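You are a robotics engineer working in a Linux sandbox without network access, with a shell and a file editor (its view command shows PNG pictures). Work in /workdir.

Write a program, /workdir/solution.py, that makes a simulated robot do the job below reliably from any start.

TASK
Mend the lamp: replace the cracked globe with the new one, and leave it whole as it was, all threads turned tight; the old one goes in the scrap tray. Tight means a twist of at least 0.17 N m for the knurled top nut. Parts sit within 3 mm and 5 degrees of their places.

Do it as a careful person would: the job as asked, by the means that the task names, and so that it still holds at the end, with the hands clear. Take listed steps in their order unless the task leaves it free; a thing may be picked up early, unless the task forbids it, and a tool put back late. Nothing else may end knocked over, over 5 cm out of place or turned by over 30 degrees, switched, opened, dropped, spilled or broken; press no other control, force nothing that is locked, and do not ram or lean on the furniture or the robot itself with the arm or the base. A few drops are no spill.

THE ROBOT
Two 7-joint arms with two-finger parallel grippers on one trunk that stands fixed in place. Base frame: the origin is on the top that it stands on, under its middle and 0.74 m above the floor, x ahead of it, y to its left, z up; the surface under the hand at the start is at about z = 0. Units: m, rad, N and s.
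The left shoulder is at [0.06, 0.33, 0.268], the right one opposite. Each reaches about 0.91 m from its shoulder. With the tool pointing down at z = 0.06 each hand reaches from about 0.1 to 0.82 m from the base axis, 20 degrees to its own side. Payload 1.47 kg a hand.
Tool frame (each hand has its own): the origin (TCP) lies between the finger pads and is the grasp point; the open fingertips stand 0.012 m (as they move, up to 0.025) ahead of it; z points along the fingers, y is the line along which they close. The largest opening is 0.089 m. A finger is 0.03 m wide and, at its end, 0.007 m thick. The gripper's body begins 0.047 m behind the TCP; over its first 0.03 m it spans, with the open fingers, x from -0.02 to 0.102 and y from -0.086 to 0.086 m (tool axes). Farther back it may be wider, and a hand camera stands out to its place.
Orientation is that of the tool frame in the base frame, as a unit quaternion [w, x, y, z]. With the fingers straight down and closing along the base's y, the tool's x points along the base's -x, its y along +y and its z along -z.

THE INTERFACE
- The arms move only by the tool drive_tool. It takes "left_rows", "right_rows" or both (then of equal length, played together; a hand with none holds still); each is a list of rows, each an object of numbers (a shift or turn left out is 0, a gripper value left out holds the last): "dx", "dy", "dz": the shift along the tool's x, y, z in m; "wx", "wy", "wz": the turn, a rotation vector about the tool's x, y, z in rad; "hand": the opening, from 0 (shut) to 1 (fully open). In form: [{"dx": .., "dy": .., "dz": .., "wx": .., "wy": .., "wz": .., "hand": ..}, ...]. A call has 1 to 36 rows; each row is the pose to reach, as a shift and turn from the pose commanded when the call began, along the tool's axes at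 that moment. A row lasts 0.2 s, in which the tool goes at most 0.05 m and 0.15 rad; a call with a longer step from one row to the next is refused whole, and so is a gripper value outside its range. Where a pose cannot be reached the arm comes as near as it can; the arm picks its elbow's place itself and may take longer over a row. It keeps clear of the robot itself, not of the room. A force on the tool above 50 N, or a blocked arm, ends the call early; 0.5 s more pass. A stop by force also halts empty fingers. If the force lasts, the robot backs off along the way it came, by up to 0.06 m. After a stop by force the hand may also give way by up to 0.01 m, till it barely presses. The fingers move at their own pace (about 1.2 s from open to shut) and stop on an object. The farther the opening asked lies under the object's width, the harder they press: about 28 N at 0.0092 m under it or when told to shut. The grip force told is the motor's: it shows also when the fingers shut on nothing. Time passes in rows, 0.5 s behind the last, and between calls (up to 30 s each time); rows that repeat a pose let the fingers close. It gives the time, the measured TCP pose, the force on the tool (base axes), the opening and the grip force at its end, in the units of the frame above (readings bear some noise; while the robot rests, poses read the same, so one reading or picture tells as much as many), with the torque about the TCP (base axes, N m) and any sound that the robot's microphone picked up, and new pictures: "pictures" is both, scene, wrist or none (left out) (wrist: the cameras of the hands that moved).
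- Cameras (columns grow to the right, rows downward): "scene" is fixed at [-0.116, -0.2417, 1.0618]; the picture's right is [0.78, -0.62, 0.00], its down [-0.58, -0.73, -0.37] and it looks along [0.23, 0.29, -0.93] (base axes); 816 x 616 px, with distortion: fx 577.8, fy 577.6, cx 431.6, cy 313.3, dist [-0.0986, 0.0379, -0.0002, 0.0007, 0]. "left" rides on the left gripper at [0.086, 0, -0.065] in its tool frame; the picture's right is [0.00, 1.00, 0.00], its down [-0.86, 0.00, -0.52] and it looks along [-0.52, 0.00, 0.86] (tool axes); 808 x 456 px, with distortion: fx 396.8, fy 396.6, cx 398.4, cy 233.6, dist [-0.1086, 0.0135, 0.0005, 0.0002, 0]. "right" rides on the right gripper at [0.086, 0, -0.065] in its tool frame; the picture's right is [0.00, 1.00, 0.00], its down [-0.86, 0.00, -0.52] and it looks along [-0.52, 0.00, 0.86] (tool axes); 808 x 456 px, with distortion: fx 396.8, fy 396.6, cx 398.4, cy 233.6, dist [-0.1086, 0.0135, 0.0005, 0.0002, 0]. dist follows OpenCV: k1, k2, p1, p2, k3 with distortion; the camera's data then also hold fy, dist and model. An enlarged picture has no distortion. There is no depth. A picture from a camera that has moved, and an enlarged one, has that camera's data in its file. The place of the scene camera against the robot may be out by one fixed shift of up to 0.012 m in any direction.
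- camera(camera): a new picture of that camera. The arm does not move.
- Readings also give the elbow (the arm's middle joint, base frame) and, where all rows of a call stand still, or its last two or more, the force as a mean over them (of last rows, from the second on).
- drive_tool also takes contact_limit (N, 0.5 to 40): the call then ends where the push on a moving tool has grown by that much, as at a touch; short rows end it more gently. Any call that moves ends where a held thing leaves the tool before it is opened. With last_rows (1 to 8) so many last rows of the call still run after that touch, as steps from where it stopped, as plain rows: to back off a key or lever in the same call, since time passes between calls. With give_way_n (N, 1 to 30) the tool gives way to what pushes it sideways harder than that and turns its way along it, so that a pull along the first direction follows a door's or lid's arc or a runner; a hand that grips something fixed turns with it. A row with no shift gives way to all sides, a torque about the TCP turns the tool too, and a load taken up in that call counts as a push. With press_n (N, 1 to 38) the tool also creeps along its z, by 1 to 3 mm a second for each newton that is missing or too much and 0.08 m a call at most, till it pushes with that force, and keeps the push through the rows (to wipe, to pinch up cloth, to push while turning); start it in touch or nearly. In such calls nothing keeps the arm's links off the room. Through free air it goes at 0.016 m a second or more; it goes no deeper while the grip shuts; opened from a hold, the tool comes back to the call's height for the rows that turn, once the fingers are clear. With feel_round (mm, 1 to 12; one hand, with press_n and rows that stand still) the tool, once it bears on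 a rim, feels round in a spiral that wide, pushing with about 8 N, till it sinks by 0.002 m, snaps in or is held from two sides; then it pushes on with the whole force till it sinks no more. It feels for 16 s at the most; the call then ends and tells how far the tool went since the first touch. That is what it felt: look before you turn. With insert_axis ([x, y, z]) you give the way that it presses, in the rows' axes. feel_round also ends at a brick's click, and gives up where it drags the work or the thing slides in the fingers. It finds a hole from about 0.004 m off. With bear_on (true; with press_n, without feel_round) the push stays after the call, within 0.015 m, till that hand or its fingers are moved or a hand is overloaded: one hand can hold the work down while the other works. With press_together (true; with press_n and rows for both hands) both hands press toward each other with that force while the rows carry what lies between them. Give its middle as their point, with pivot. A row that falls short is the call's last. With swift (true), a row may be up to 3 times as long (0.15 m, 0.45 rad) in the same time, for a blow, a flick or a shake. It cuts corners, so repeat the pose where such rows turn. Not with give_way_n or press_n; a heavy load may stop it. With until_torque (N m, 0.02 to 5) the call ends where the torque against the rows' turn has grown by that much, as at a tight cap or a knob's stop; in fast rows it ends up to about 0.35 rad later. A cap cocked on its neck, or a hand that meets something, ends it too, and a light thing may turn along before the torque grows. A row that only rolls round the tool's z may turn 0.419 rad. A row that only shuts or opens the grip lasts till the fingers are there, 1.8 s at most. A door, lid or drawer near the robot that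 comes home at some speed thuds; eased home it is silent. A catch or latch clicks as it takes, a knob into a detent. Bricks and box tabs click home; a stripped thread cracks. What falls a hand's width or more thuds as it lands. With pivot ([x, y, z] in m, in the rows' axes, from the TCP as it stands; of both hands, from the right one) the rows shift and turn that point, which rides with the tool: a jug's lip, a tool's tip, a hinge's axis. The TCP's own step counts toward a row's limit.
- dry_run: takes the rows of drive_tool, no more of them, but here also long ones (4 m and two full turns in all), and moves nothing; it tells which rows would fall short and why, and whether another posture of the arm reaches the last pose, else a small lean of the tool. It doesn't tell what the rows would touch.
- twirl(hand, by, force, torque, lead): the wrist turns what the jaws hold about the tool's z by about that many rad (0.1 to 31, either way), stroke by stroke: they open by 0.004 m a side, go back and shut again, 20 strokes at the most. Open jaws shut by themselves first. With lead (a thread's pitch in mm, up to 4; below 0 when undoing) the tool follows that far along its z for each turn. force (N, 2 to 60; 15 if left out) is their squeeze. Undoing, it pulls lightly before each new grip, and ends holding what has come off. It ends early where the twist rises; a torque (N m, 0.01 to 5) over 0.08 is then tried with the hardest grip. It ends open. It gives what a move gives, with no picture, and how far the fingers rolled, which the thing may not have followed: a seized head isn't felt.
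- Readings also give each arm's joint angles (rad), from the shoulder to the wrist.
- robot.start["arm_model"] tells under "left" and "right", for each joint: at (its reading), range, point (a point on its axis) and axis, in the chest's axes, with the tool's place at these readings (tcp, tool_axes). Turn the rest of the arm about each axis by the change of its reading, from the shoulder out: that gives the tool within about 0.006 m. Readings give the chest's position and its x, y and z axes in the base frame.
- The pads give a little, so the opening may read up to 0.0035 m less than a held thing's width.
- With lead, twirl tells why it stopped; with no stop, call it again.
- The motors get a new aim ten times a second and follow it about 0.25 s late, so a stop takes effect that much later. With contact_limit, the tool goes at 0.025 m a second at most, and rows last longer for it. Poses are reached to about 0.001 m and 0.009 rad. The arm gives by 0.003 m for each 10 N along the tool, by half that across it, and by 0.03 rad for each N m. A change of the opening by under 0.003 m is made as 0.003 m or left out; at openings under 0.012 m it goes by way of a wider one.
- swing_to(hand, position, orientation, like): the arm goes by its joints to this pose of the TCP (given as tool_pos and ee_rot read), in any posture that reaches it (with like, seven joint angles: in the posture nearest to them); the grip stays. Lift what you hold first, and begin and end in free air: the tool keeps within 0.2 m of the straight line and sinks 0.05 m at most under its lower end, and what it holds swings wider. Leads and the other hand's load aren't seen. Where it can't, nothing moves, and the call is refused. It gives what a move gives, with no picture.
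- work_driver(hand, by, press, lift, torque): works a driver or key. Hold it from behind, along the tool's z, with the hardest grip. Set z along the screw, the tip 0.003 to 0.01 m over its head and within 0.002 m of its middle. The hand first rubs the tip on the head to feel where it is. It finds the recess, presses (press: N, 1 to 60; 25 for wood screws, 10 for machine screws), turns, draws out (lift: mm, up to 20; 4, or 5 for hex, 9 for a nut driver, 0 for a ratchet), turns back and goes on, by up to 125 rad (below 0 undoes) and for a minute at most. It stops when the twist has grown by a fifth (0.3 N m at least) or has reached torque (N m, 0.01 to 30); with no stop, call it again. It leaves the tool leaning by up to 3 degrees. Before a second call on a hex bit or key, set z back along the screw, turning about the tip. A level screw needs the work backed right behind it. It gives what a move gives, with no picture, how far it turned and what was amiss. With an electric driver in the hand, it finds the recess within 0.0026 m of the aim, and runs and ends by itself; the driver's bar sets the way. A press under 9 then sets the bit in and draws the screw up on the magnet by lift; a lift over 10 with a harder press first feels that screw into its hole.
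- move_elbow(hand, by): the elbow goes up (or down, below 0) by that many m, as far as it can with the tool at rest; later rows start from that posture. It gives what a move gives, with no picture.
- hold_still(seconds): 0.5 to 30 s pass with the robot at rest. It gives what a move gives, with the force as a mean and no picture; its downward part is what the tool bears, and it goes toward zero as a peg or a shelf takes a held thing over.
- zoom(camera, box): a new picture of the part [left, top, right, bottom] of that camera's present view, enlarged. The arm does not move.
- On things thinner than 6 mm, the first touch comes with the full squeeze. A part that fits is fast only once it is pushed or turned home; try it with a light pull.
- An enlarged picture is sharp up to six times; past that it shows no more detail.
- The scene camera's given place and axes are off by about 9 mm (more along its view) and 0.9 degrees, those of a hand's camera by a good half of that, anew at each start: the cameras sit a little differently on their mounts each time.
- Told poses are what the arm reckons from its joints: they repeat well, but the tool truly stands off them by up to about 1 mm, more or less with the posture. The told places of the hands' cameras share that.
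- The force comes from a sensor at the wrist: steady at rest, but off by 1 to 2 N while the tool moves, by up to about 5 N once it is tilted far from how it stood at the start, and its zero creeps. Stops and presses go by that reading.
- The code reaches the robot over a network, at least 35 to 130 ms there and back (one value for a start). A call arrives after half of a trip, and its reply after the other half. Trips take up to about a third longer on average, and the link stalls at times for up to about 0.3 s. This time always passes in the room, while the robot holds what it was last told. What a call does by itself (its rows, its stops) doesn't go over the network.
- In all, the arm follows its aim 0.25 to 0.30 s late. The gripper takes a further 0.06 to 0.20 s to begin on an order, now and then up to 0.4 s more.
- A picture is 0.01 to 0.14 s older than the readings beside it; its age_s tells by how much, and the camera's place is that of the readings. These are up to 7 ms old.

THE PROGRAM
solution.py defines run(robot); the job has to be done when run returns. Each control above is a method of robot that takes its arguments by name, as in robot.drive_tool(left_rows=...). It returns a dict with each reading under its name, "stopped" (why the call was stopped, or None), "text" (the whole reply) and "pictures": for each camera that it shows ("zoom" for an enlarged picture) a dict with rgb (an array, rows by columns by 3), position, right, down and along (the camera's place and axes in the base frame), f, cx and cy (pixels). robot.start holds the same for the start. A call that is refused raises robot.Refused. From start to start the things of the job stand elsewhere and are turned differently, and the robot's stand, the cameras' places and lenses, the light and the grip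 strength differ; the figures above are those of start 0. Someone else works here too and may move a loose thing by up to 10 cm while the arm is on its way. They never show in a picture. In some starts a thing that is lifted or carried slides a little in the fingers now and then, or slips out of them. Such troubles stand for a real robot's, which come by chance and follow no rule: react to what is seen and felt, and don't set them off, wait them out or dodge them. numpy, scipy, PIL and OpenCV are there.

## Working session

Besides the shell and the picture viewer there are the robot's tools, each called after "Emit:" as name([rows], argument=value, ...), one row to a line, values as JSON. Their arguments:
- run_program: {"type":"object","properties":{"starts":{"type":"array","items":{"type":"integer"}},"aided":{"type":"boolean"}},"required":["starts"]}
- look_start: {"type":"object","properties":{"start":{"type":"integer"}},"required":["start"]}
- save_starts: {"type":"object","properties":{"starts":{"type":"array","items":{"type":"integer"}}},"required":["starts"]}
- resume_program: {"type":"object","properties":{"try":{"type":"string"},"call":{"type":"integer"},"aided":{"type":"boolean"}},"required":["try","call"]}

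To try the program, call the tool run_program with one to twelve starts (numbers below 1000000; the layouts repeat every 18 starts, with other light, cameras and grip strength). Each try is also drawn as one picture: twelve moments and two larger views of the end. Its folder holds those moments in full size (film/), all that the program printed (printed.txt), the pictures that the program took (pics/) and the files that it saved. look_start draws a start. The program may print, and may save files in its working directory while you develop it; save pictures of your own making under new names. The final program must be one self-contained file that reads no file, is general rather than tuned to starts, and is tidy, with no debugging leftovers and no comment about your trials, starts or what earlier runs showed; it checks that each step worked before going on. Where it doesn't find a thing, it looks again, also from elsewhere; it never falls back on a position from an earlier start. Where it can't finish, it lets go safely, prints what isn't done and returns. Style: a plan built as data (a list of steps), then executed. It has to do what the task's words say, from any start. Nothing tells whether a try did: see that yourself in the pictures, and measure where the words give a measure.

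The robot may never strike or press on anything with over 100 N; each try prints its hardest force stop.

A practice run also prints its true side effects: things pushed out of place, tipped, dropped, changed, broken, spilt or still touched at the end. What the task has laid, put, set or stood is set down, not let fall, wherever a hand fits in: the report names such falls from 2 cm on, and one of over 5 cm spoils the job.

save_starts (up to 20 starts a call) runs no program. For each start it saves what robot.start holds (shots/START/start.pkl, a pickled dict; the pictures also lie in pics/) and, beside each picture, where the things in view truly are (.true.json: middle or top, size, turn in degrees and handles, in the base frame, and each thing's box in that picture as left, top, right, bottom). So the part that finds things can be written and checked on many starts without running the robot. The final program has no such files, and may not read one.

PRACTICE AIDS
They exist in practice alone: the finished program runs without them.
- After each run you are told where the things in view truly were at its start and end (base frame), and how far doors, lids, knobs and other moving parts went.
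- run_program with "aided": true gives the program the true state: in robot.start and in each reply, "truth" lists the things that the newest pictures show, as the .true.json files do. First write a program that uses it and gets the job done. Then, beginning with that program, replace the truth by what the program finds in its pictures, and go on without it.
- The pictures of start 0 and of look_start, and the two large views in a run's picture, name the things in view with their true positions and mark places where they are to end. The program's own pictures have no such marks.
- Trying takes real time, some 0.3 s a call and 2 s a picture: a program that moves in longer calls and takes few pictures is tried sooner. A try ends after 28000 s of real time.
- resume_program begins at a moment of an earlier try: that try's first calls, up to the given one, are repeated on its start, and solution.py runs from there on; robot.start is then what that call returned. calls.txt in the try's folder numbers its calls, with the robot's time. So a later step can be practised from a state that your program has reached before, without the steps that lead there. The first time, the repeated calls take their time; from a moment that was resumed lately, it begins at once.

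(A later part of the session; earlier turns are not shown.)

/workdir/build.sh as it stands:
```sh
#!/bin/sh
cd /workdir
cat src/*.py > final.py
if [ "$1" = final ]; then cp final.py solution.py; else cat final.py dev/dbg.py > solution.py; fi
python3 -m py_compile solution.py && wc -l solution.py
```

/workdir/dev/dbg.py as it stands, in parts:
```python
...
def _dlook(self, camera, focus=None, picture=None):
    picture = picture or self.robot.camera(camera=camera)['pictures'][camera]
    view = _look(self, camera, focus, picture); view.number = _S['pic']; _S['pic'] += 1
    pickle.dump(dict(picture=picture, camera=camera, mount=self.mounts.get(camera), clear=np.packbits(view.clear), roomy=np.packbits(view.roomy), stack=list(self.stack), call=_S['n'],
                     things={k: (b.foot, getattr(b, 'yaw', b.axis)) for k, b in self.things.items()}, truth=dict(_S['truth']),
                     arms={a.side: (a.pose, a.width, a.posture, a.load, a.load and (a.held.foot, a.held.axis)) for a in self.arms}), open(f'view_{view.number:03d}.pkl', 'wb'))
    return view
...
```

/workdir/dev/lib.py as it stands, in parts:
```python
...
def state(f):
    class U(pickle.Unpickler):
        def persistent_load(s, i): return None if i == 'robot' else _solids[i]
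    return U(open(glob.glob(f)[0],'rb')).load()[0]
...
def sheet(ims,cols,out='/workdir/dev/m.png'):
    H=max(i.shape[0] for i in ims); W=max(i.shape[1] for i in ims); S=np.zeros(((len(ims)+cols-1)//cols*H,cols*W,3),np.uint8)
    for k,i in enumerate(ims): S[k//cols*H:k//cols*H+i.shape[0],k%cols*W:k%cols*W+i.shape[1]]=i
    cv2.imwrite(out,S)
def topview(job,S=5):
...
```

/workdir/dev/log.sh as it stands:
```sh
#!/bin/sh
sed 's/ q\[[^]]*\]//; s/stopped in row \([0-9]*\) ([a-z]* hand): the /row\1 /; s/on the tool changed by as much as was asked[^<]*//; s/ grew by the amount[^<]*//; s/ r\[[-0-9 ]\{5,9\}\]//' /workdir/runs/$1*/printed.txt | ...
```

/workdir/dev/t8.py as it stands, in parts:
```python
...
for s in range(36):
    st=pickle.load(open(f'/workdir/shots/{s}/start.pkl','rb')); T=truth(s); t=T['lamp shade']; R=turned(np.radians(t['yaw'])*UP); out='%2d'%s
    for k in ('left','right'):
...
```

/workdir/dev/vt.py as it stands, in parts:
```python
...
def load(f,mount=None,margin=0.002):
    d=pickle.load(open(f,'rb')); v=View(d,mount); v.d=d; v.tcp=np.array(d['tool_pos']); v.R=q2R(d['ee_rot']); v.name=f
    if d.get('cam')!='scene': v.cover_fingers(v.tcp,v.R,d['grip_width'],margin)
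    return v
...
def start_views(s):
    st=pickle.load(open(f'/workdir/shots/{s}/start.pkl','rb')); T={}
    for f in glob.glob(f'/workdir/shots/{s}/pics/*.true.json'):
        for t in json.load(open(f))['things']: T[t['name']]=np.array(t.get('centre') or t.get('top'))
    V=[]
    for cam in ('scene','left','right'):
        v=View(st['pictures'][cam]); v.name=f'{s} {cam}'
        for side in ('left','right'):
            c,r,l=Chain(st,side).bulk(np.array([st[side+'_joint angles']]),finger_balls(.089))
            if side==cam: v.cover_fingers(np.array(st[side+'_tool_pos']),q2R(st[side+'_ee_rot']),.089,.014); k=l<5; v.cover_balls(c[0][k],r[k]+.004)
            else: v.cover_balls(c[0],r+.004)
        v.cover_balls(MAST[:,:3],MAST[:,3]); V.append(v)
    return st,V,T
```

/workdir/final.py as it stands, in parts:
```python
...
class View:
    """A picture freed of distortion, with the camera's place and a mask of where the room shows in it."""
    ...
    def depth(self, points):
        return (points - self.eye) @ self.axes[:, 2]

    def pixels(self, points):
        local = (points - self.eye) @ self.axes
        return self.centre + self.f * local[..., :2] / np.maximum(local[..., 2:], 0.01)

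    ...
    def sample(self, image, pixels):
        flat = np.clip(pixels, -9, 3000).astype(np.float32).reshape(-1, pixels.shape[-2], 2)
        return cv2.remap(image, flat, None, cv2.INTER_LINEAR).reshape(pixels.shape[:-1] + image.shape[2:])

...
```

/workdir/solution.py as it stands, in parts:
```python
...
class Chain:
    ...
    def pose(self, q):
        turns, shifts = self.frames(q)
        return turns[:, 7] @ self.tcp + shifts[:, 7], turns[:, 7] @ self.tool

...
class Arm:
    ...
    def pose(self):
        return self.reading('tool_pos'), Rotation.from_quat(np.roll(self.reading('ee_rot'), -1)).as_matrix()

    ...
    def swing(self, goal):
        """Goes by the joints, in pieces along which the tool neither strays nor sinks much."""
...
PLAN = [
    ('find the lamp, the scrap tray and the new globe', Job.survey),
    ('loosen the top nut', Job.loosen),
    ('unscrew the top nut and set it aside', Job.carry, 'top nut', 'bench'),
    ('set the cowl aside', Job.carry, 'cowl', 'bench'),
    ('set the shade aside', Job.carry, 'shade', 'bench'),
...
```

```bash
cd /workdir && sed 's/stopped in row \([0-9]*\) ([a-z]* hand): the /row\1 /; s/on the tool changed by as much as was asked[^<]*//; s/ r\[[-0-9 ]\{5,9\}\]//' runs/020_start12/printed.txt | cut -c1-260 | head -90
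```

```text
==== step 0 find the lamp, the scrap tray and the new globe at call 0
 hunt lamp 
    search lamp v[0, 1, 2] 0.75: 0.63[99 183] 0.26[-21 333] 0.26[-15 333]
 hunt tray 
    search Tray v[0, 1, 2] 0.75: 0.54[159 -57] 0.44[135 -51] 0.43[165 -57]
 hunt new globe 
    search new v[0, 1, 2] 0.75: 0.76[201 195] 0.26[171 -81] 0.16[-159 -213]
 travel right cost 16.4 roll -3.2
  #1 t10 l swing  p[332.8 251.3 550.0] e[0.1 -0.4 0.0] w88.7/0 F[-0.3 -0.4 0.0] T-0.01 q[-0.09 -0.37 0.23 1.41 0.09 2.09 2.60]
  #2 t14 l swing  p[55.0 138.1 550.3] e[-0.4 0.3 0.3] w88.7/0 F[-0.2 0.0 0.0] T0.00 q[2.14 -0.63 -0.20 1.57 -0.15 2.19 2.45] like[2.21 -0.64 -0.23 1.56 -0.17 2.20 2.49]
  #3 t15 l swing  p[-8.8 190.2 399.7] e[-0.4 -0.2 -0.3] w88.7/0 F[-0.1 0.0 0.2] T-0.01 q[2.21 -1.02 -0.07 2.27 -0.06 1.89 2.06] like[2.27 -1.03 -0.09 2.27 -0.08 1.90 2.10] <tank [70 150 112] y90 t0> <leaf [-196 9 133] y93 t0>
  #4 t17 l swing  p[-146.6 140.4 400.0] e[-0.1 -0.4 -0.0] w88.7/0 F[-0.2 0.1 0.1] T0.00 q[2.31 -0.63 0.05 2.10 0.03 1.67 2.26] like[2.40 -0.63 -0.00 2.10 -0.00 1.67 2.30]
  #5 t21 r swing  p[98.9 182.9 339.8] e[-0.1 -0.1 -0.2] w88.7/0 F[0.2 0.0 0.2] T-0.01 q[1.68 0.13 -0.20 1.57 0.03 1.45 0.76] like[1.75 0.13 -0.27 1.57 0.04 1.45 0.76]
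  #6 camera {'camera': 'right'}
    search lamp v[3] 0.15: 0.54[67 152] 0.13[70 74] 0.11[115 94]
 calibrate right lamp 
  #7 t25 r rows17 wz-2.10  p[67.4 150.9 282.8] e[-0.1 -0.6 -0.2] w88.7/0 F[0.2 0.2 0.1] T-0.01 q[1.59 0.01 -0.03 1.87 -0.00 1.26 -1.26]
  #8 camera {'camera': 'right'}
  #9 t29 r rows17 wz2.10  p[67.9 151.8 282.7] e[0.4 0.3 -0.3] w88.7/0 F[0.2 0.4 0.2] T0.00 q[1.52 0.01 0.03 1.87 -0.00 1.26 0.85]
  #10 camera {'camera': 'right'}
  #11 t30 r rows2 wz0.00  p[67.5 151.2 339.8] e[-0.0 -0.3 -0.2] w88.7/0 F[-0.2 0.3 -0.3] T0.00 q[1.51 0.01 0.04 1.71 -0.00 1.42 0.85]
  #12 t31 r swing  p[99.5 182.9 340.0] e[0.5 0.1 0.4] w88.7/0 F[0.3 0.2 -0.1] T-0.01 q[1.62 0.13 -0.14 1.56 0.02 1.46 0.77] like[1.68 0.13 -0.20 1.57 0.03 1.45 0.76]
    fit lamp v[3, 4, 5] foot[70.0 150.6 -0.0] d[2.5 -0.9 -0.0] tilt[0 0] found 0.95 mount[2.6 0.1 -0.1 -0.7 8.6 3.6]
find the lamp, the scrap tray and the new globe: the lamp stands elsewhere
 recover 
  #13 camera {'camera': 'scene'}
    search lamp v[6] 0.06: 0.60[80 167] 0.12[158 68]
    search Tray v[0, 1, 2, 3, 4, 5, 6] 0.09: 0.67[154 -76] 0.58[151 -76] 0.55[154 -76]
    search new v[0, 1, 2, 3, 4, 5, 6] 0.09: 0.73[190 184]
==== step 1 loosen the top nut at call 13
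 travel right cost 2.5 roll -3.2
  #14 t37 r swing  p[70.3 150.4 339.2] e[0.3 -0.2 -0.8] w88.7/0 F[0.2 0.2 -0.1] T-0.01 q[1.64 0.00 -0.09 1.72 -0.00 1.42 0.60] like[1.71 0.01 -0.16 1.71 0.00 1.42 0.60]
  #15 camera {'camera': 'right'}
    fit lamp v[7] foot[70.5 150.7 -0.0] d[0.5 0.1 -0.0] tilt[0 -0] found 0.94
  #16 t39 r rows2 wz0.00  p[70.6 151.0 274.1] e[0.1 0.3 0.1] w44.5/0 F[0.2 0.2 0.2] T-0.01 q[1.62 0.02 -0.08 1.89 0.00 1.24 0.59]
  #17 camera {'camera': 'right'}
    fit lamp v[8] foot[70.1 150.6 0.0] d[-0.4 -0.2 0.0] tilt[0 -0] found 0.91
  #18 t41 r rows7 wz-0.00 {'contact': 5} p[69.8 150.5 241.2] e[-0.3 -0.1 -0.6] w44.5/0 F[0.1 0.0 0.3] T0.01 q[1.62 0.03 -0.07 1.96 0.00 1.15 0.60]
 wrench right  
  #19 t43 r rows1 wz0.00  p[70.3 150.4 241.7] e[0.2 -0.2 -0.1] w24.8/28 F[1.3 -0.5 0.5] T-0.01 q[1.62 0.03 -0.07 1.97 -0.00 1.15 0.60]
  #20 t43 r rows1 wz0.00  p[70.3 150.4 241.7] e[-0.0 -0.1 -0.2] w24.8/28 F[1.5 -0.5 0.4] T-0.01 q[1.62 0.03 -0.07 1.97 -0.00 1.15 0.60]
  #21 t44 r rows1 wz0.00  p[70.3 150.4 241.7] e[-0.3 0.5 1.3] w24.8/28 F[0.9 -1.0 2.4] T-0.02 q[1.62 0.03 -0.07 1.97 -0.00 1.15 0.60]
  #22 t45 r rows1 wz0.00  p[70.3 150.3 241.7] e[-0.4 1.2 3.5] w24.8/28 F[0.9 1.6 4.7] T0.00 q[1.62 0.03 -0.07 1.97 -0.00 1.14 0.60]
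  #23 t46 r rows1 wz0.00  p[70.3 150.3 241.6] e[-0.5 1.7 6.0] w24.5/28 F[0.8 -0.6 9.6] T0.01 q[1.61 0.02 -0.07 1.97 -0.00 1.14 0.60]
  #24 t46 r rows1 wz0.00  p[70.4 150.2 241.6] e[-0.5 1.9 6.9] w24.5/28 F[-0.2 0.0 10.4] T0.01 q[1.61 0.02 -0.07 1.98 -0.00 1.14 0.60]
  #25 t47 r rows1 wz0.00  p[70.4 150.2 241.6] e[-0.5 2.1 7.3] w24.5/28 F[0.1 -0.1 10.2] T0.02 q[1.61 0.02 -0.07 1.98 -0.00 1.13 0.60]
  #26 t48 r rows1 wz-0.10  p[70.3 150.3 240.9] e[-0.6 2.3 7.1] w24.0/28 F[-0.1 0.2 10.6] T0.01 q[1.61 0.02 -0.06 1.98 0.00 1.13 0.50]
  #27 t49 r rows1 wz-0.10  p[70.4 150.3 240.1] e[-0.4 2.4 6.7] w23.2/28 F[-0.4 0.6 9.0] T0.04 q[1.60 0.02 -0.06 1.98 0.01 1.13 0.39]
  #28 t50 r rows1 wz-0.10  p[70.3 150.3 239.9] e[-0.4 2.6 7.6] w23.2/28 F[0.1 -1.2 11.9] T-0.25 q[1.60 0.02 -0.05 1.99 0.00 1.12 0.31]
  #29 t50 r rows1 wz-0.10  p[70.3 150.2 240.0] e[-0.4 2.7 7.4] w23.2/28 F[0.2 1.7 9.9] T-0.21 q[1.59 0.02 -0.04 1.99 0.00 1.12 0.20]
  #30 t51 r rows1 wz-0.10  p[70.2 150.3 240.0] e[-0.6 2.7 8.0] w23.2/28 F[-0.5 -1.3 11.6] T-0.16 q[1.59 0.02 -0.04 1.99 0.00 1.12 0.10]
  #31 t52 r rows1 wz-0.10  p[70.1 150.3 240.0] e[-0.5 2.9 7.9] w23.2/28 F[0.5 0.8 11.1] T-0.11 q[1.58 0.02 -0.04 1.99 0.00 1.12 0.00]
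  #32 t53 r rows1 wz-0.10  p[70.1 150.4 240.0] e[-0.6 2.8 8.0] w23.2/28 F[0.0 -1.5 11.9] T-0.05 q[1.58 0.02 -0.03 1.99 0.01 1.12 -0.11]
  #33 t53 r rows1 wz-0.10  p[70.1 150.3 240.0] e[-0.6 2.9 7.7] w23.2/28 F[-1.1 1.1 11.2] T-0.01 q[1.57 0.02 -0.03 1.99 0.01 1.12 -0.21]
  #34 t54 r rows1 wz0.00  p[70.1 150.3 240.0] e[-0.4 1.8 4.6] w23.2/28 F[-0.2 1.5 6.9] T-0.01 q[1.57 0.02 -0.03 1.99 0.01 1.12 -0.21]
  #35 t55 r rows1 wz0.00  p[70.1 150.4 240.0] e[-0.4 0.7 1.4] w23.2/28 F[-0.2 -0.3 3.4] T-0.01 q[1.57 0.02 -0.03 1.98 0.01 1.13 -0.21]
  #36 t56 r rows1 wz0.00  p[70.1 150.5 240.0] e[-0.3 0.4 -0.1] w23.2/28 F[0.2 0.3 0.7] T0.01 q[1.57 0.02 -0.02 1.98 0.01 1.13 -0.21]
  #37 t57 r rows1 wz0.00  p[70.0 150.6 239.9] e[-0.4 0.5 -0.2] w44.5/0 F[0.0 0.4 -0.2] T-0.01 q[1.57 0.03 -0.02 1.97 -0.00 1.14 -0.20]
  #38 t58 r rows3 wz0.00  p[70.6 150.1 340.5] e[0.6 -0.5 0.5] w44.5/0 F[-0.2 0.2 0.3] T0.00 q[1.55 0.01 0.00 1.71 -0.00 1.42 -0.20]
==== step 2 unscrew the top nut and set it aside at call 38
 take right cost 2.9 roll -3.2 top nut
 travel right cost 2.9 roll -3.2
  #39 t62 r swing  p[70.5 150.6 340.2] e[0.4 0.0 0.2] w44.5/0 F[0.1 0.3 0.3] T0.00 q[1.52 0.01 0.02 1.71 -0.00 1.43 0.59] like[1.46 0.01 0.09 1.71 -0.00 1.42 0.59]
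  #40 camera {'camera': 'right'}
    fit lamp v[9] foot[69.8 150.7 0.0] d[-0.3 0.1 0.0] tilt[0 -0] found 0.96
  #41 t63 r rows2 wz-0.00  p[69.7 150.4 272.9] e[-0.1 -0.3 -0.1] w44.5/0 F[-0.1 0.5 0.2] T-0.01 q[1.51 0.01 0.04 1.90 -0.00 1.24 0.59]
  #42 camera {'camera': 'right'}
    fit lamp v[10] foot[69.8 150.6 0.0] d[0.0 -0.1 0.0] tilt[0 -0] found 0.90
  #43 t65 r rows7 wz0.00 {'contact': 5} p[69.8 150.6 240.7] e[0.0 0.0 -0.1] w44.5/0 F[0.3 0.1 0.1] T0.00 q[1.50 0.03 0.05 1.97 -0.00 1.15 0.59]
 unscrew right
  #44 t131 r twirl -25.0 rolled -15.882  p[70.0 149.9 242.7] e[0.2 -0.7 1.9] r[8 11 -2969] w35.5/0 F[-0.1 0.3 0.0] T-0.01 q[0.94 0.02 0.62 1.98 -0.02 1.14 -2.71] <nut [70 150 226] y-48 t0>
  #45 t203 r twirl -25.0 rolled -15.708  p[70.5 149.6 245.5] e[0.5 -0.3 2.8] w35.5/0 F[-0.2 0.4 0.2] T-0.01 q[0.79 0.02 0.76 1.97 0.00 1.15 -2.72] <nut [70 150 229] y132 t0>
  #46 t258 r twirl -25.0 rolled -10.472  p[70.0 149.1 252.3] e[-0.5 -0.5 6.8] w24.8/28 F[-0.4 0.4 -0.8] T0.00 q[0.76 0.03 0.79 1.95 -0.01 1.18 -2.72] STOP it has come off its thread and is still held <nut [70 149 235] y11 t2> <tank [69 150 112] y131 t0>
  #47 t259 r rows3 wz0.00  p[69.6 148.9 340.4] e[-0.4 -0.2 0.4] w24.8/28 F[-0.1 0.6 -0.7] T-0.01 q[0.76 0.01 0.79 1.71 0.01 1.43 -2.73] <nut [69 149 323] y11 t2>
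 set_aside right
 travel right cost 16.1 roll 0.0
  #48 t270 r swing  p[230.3 90.7 339.9] e[0.3 0.7 -0.1] w24.8/28 F[-0.3 0.2 -0.7] T0.00 q[1.28 -0.09 -0.09 1.82 -0.01 1.41 2.48] like[1.38 -0.09 -0.18 1.82 -0.02 1.41 2.48] <nut [230 91 323] y53 t1>
  #49 camera {'camera': 'right'}
    fit nut v[11] foot[230.2 90.8 313.4] d[-0.1 0.1 -0.3] tilt[-1 -2] found 0.40
    fit nut v[11] foot[230.0 93.1 312.5] d[-2.1 -0.4 0.6] tilt[7 -28] found 0.76
  #50 t272 r rows8 wz-0.00  p[230.7 89.9 51.4] e[0.6 -0.1 -0.1] w24.8/28 F[0.0 0.3 -0.1] T0.00 q[1.31 0.25 -0.12 2.31 0.05 0.59 2.43] <nut [230 91 34] y53 t1>
  #51 t274 r rows4 wz-0.00 {'contact': 5} p[230.2 89.8 31.1] e[0.1 -0.2 -0.4] w24.8/28 F[-0.1 0.8 -0.4] T0.01 q[1.31 0.30 -0.12 2.31 0.07 0.53 2.42] <nut [230 90 14] y53 t1>
  #52 t275 r rows8 wz0.00 {'contact': 3.5} p[230.4 90.1 27.4] e[0.3 0.1 10.9] w24.8/28 F[-0.4 0.2 0.7] T-0.01 q[1.30 0.31 -0.12 2.31 0.07 0.52 2.42] STOP row4 force <nut [230 91 10] y52 t1>
  #53 t276 r rows1 wz0.00  p[230.4 90.1 27.3] e[0.3 0.1 -0.1] w44.7/0 F[-0.2 0.7 0.0] T0.00 q[1.30 0.31 -0.12 2.31 0.07 0.52 2.42]
  #54 t279 r rows8 wz-0.00  p[230.1 89.4 339.5] e[-0.0 -0.6 -0.5] w44.7/0 F[-0.3 0.6 -0.5] T0.00 q[1.26 -0.09 -0.07 1.82 -0.01 1.41 2.47]
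==== step 3 set the cowl aside at call 54
 take right cost 0.5 roll 0.0 cowl
 travel right cost 0.5 roll 0.0
  #55 t281 r swing  p[71.3 150.6 340.1] e[1.5 0.0 0.1] w44.7/0 F[-0.3 0.8 0.3] T0.00 q[1.41 0.01 0.14 1.71 0.00 1.42 2.39]
  #56 camera {'camera': 'right'}
```

View /workdir/runs/020_start3/film.png

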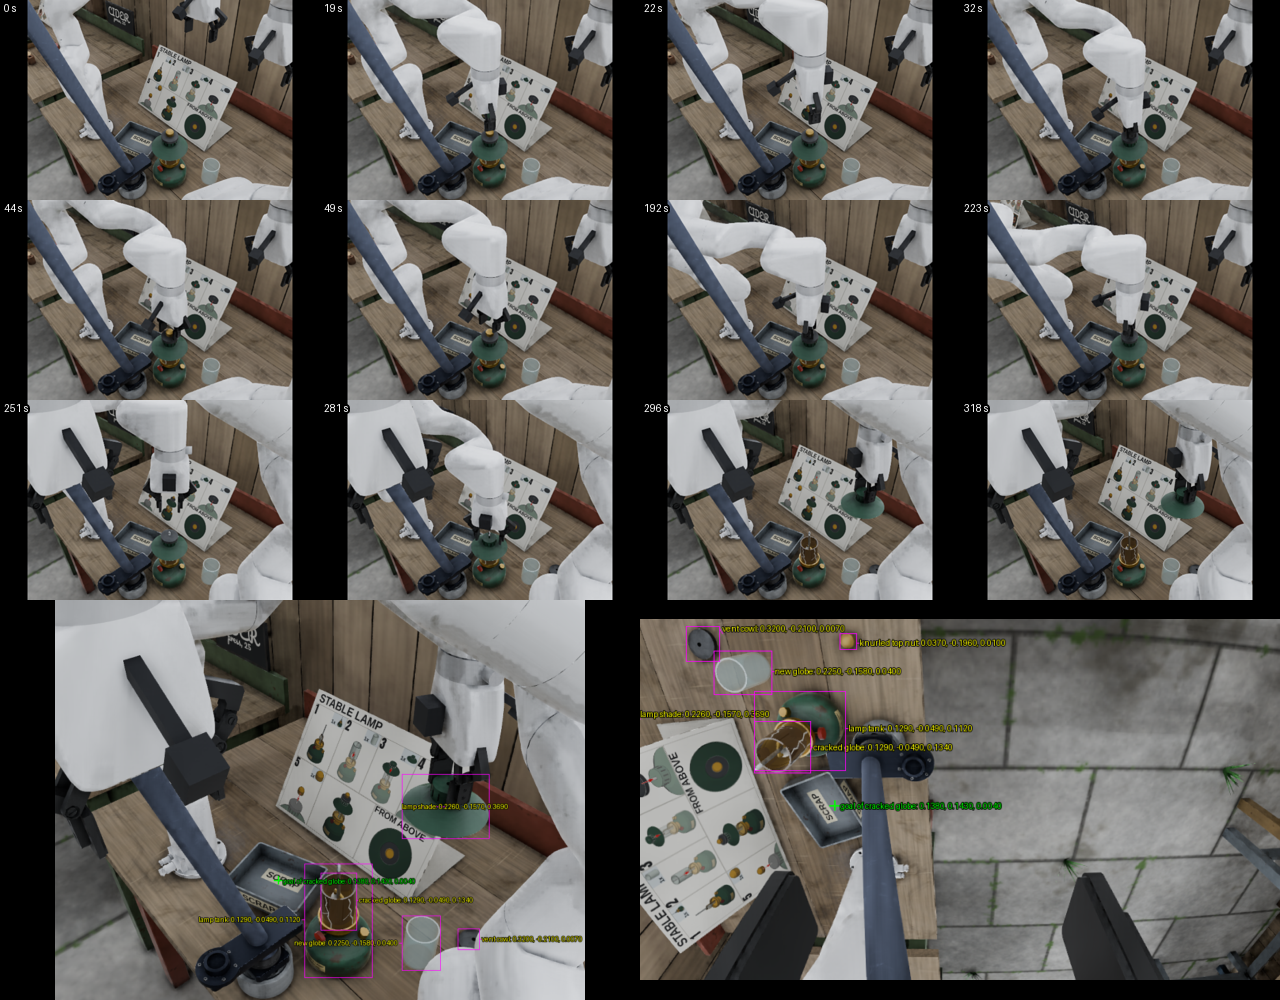

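```bash
cd /workdir && ls runs/020_start3/*.pkl runs/020_start12/*.pkl | grep state; cat > dev/a.py <<'EOF'
exec(open('/workdir/dev/lib.py').read())
ims=[]
for f in ('020_start3/state_4*','020_start12/state_3*'):
    j=state('/workdir/runs/'+f); ims.append(topview(j,5))
sheet(ims,2)
EOF
python3 dev/a.py
```

```text
runs/020_start12/state_1_call13.pkl
runs/020_start12/state_2_call38.pkl
runs/020_start12/state_3_call54.pkl
runs/020_start3/state_1_call9.pkl
runs/020_start3/state_2_call32.pkl
runs/020_start3/state_3_call52.pkl
runs/020_start3/state_4_call67.pkl
```

View /workdir/dev/m.png

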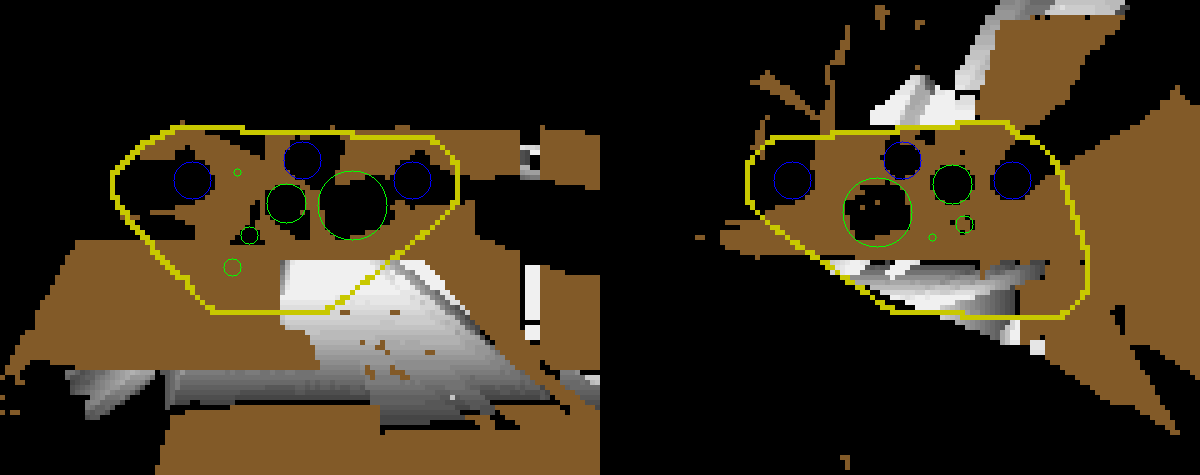

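View /workdir/runs/020_start12/film.png

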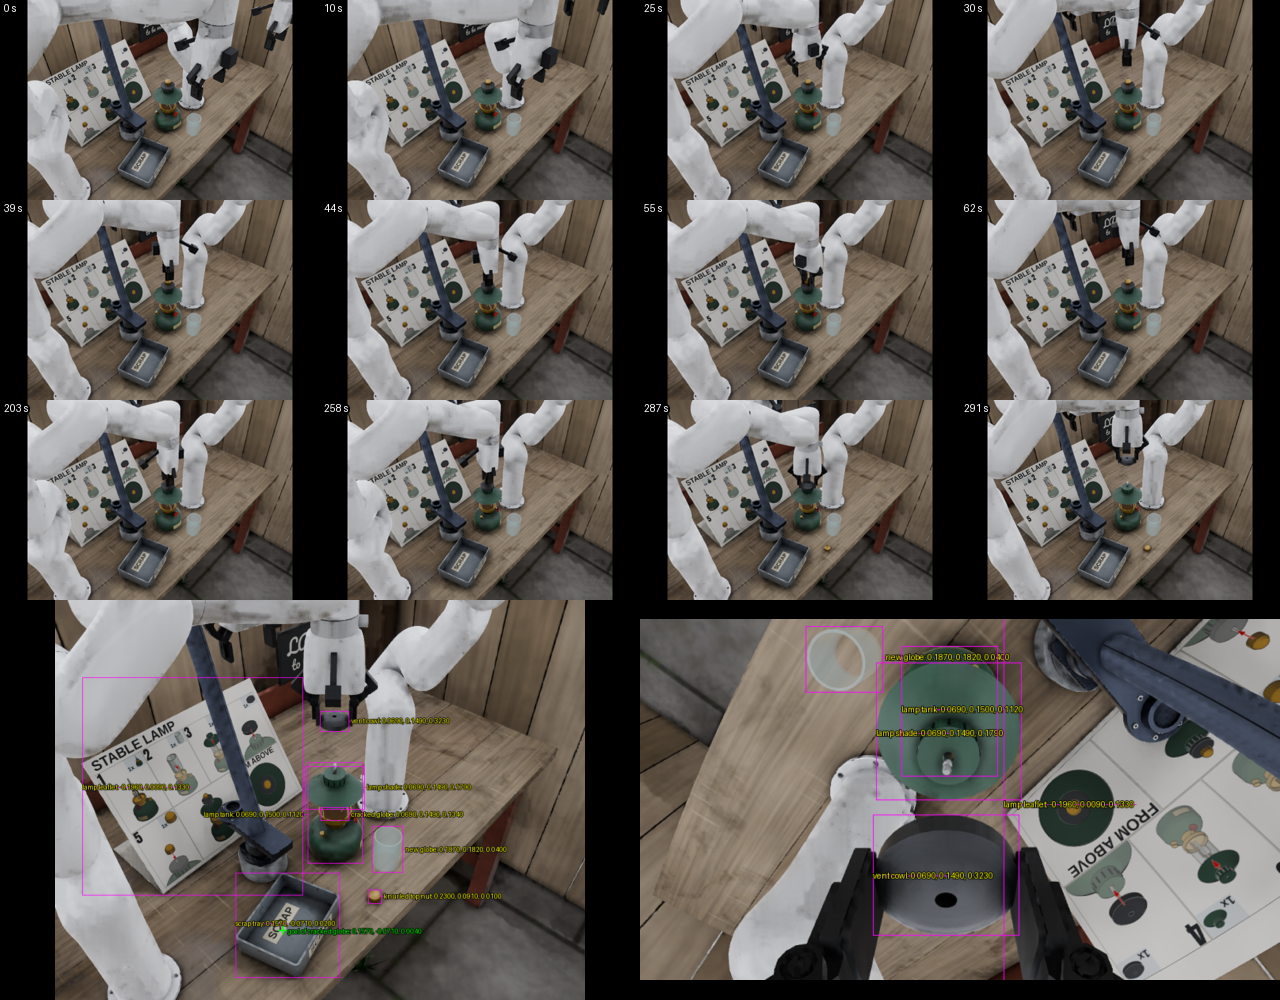

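```bash
cd /workdir && ls shots | sort -n | tr '\n' ' '; cat > dev/a.py <<'EOF'
exec(open('/workdir/dev/lib.py').read())
ims=[]
for s in (3,2,5,9,12,13):
    st=pickle.load(open(f'/workdir/shots/{s}/start.pkl','rb'))
    xs=np.arange(1.1,-0.8,-0.004); ys=np.arange(1.1,-1.1,-0.004)
    P=np.stack(np.meshgrid(xs,ys,[0],indexing='ij'),-1)[:,:,0]
    out=np.zeros(P.shape,np.uint8)
    for c in ('left','right','scene'):
        v=View(st['pictures'][c]); px=v.pixels(P); ok=(v.sample(v.clear,px)>0)&(v.depth(P)>0.05)
        out[ok]=np.clip(v.sample(v.rgb,px),0,255)[ok][:,::-1]
    Q=lambda p:(int((1.1-p[1])/.004),int((1.1-p[0])/.004))
    for b in ([.06,.33],[.06,-.33],[0,0]): cv2.circle(out,Q(b),14,(255,0,0),2)
    for k in ('left','right'): cv2.circle(out,Q(st[k+'_tool_pos']),5,(0,0,255),2); cv2.circle(out,Q(st[k+'_elbow']),5,(0,255,255),2)
    for g in np.arange(-1,1.1,.2):
        for h in np.arange(-1,1.1,.2): cv2.circle(out,Q((g,h)),1,(255,255,255),-1)
    cv2.putText(out,str(s),(5,25),0,1,(255,255,255),2); ims.append(out)
sheet(ims,3)
EOF
python3 dev/a.py
```

```text
0 1 2 3 4 5 6 7 8 9 10 11 12 13 14 15 16 17 18 19 20 21 22 23 24 25 26 27 28 29 30 31 32 33 34 35 
```

View /workdir/dev/m.png

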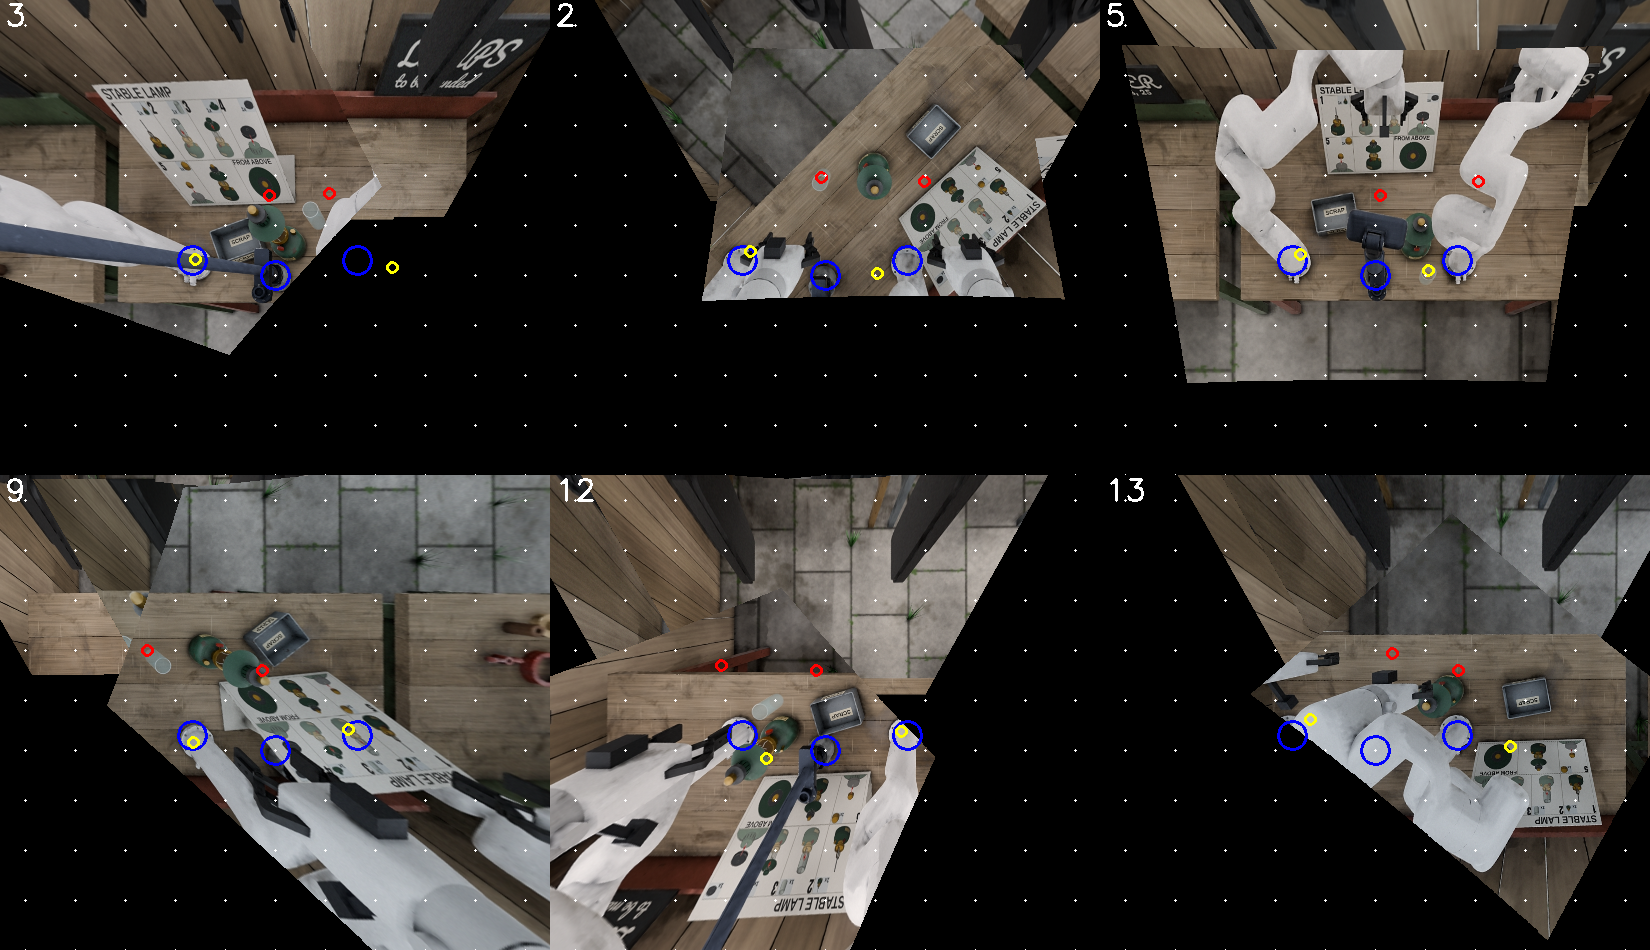

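```bash
cd /workdir && cat > dev/exp1.py <<'EOF'

def _exp(job):
    L, R = job.arms
    for q in ([1.27,-0.75,-0.07,1.41,-0.60,2.08,-2.14], [2.03,-0.45,0.02,1.42,-0.15,2.42,-2.60], [2.37,-0.79,-0.34,1.55,-0.33,2.33,-2.17], [2.34,-0.37,0.04,1.43,0.01,2.08,-2.32]): R.swing(np.array(q))
    a, b = np.array([0.59,0.23,0.79,1.33,-0.16,1.65,0.92]), np.array([-0.90,-0.60,1.32,1.13,0.68,1.82,-1.29])
    L.swing(np.array([1.41,-0.32,-0.02,1.9,-0.01,1.52,1.99])); L.swing(a)
    for s in (1, 0.5, 1, 0.75, 1, 0.87, 1):
        print('share', s)
        try: L.swing(a + s * (b - a))
        except Trouble as t: print(t); continue
        if s == 1: break
    p, ax = L.chain.pose(np.linspace(a, b, 11)); print(p, ax[:, :, 2])
    print(job.robot.dry_run(left_rows=[dict(dz=-0.01)])['text'])
PLAN[:] = [('exp', _exp)]
EOF
./build.sh; cat dev/exp1.py >> solution.py
```

```text
1519 solution.py
```

Emit:
run_program(starts=[3], aided=true)

```text
start 3: the program ran to its end; ended at 18 s after 8 calls; force stops 0; side effects: none; picture: runs/021_start3/film.png
truly, at the start (base frame, m): new globe middle [0.225, -0.158, 0.04], turned 179.0 degrees; lamp shade middle [0.13, -0.05, 0.179], turned -90.0 degrees; vent cowl middle [0.13, -0.05, 0.207], turned -90.0 degrees; knurled top nut middle [0.13, -0.05, 0.224], turned -90.0 degrees; cracked globe middle [0.13, -0.05, 0.134], turned -90.0 degrees; scrap tray top [0.138, 0.143, 0.004], turned -70.0 degrees; lamp leaflet middle [0.394, 0.146, 0.133], turned -89.0 degrees
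truly, at the end (base frame, m): new globe middle [0.225, -0.158, 0.04], turned 179.0 degrees; lamp shade middle [0.13, -0.05, 0.179], turned -90.0 degrees; vent cowl middle [0.13, -0.05, 0.207], turned -90.0 degrees; knurled top nut middle [0.13, -0.05, 0.224], turned -90.0 degrees; cracked globe middle [0.13, -0.05, 0.134], turned -90.0 degrees; scrap tray top [0.138, 0.143, 0.004], turned -70.0 degrees
  #1 t2 r swing  p[252.6 -273.2 658.4] e[-0.1 0.1 -0.0] r[1 -0 2] w88.8/0 F[-0.8 0.7 -1.0] T-0.07 q[1.24 -0.75 -0.07 1.41 -0.58 2.07 -2.16]
  #2 t4 r swing  p[8.6 -164.4 555.8] e[-0.2 0.3 -0.7] r[0 -3 3] w88.8/0 F[0.0 0.5 -0.8] T-0.02 q[1.99 -0.45 0.04 1.42 -0.15 2.42 -2.62]
  #3 t6 r swing  p[131.8 -170.1 549.7] e[-0.8 0.1 -0.2] r[-1 0 -2] w88.8/0 F[0.0 0.1 0.4] T0.00 q[2.32 -0.78 -0.33 1.56 -0.32 2.32 -2.20] like[2.37 -0.79 -0.34 1.55 -0.33 2.33 -2.17]
  #4 t7 r swing  p[-148.2 -140.9 548.6] e[-1.2 -0.3 0.3] r[-1 -4 -1] w88.8/0 F[0.1 -0.5 0.0] T0.00 q[2.31 -0.36 0.06 1.42 0.02 2.09 -2.33]
  #5 t13 l swing  p[132.1 -50.0 393.7] e[-0.4 0.2 0.2] r[0 -3 -4] w88.8/0 F[0.2 0.2 0.0] T0.01 q[1.44 -0.32 -0.04 1.90 -0.02 1.52 2.00] <tank [130 -50 112] y-90 t0> <tray [138 143 20] y-70 t0>
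  #6 t15 l swing  p[224.9 -156.8 400.6] e[0.3 0.3 0.4] r[-1 0 1] w88.8/0 F[0.2 0.2 -0.3] T-0.01 q[0.58 0.23 0.80 1.33 -0.16 1.65 0.92]
share 1
  #7 t18 l swing  p[271.4 -132.5 514.1] e[-0.3 -0.2 0.0] r[-2 -2 -1] w88.8/0 F[0.0 0.1 0.0] T-0.01 q[-0.90 -0.60 1.32 1.13 0.68 1.82 -1.29]
[[ 0.2246 -0.1571  0.4002]
 [ 0.2405 -0.1363  0.4426]
 [ 0.2496 -0.1166  0.4803]
 [ 0.2527 -0.1001  0.512 ]
 [ 0.2512 -0.0884  0.5369]
 [ 0.2473 -0.0827  0.5542]
 [ 0.2434 -0.0835  0.5633]
 [ 0.2418 -0.0904  0.5638]
 [ 0.245  -0.1022  0.5557]
 [ 0.2545 -0.117   0.5389]
 [ 0.2717 -0.1323  0.5141]] [[-0.0037  0.0021 -1.    ]
 [-0.0133 -0.0727 -0.9973]
 [-0.0057 -0.1394 -0.9902]
 [ 0.0152 -0.1941 -0.9809]
 [ 0.0449 -0.2344 -0.9711]
 [ 0.0791 -0.2591 -0.9626]
 [ 0.1135 -0.268  -0.9567]
 [ 0.1441 -0.2618 -0.9543]
 [ 0.1673 -0.242  -0.9557]
 [ 0.1798 -0.2108 -0.9608]
 [ 0.1789 -0.1711 -0.9689]]
every row is in reach
The lamp is mended.
real 19 cpu 1 sim 18.2 pics 3
```

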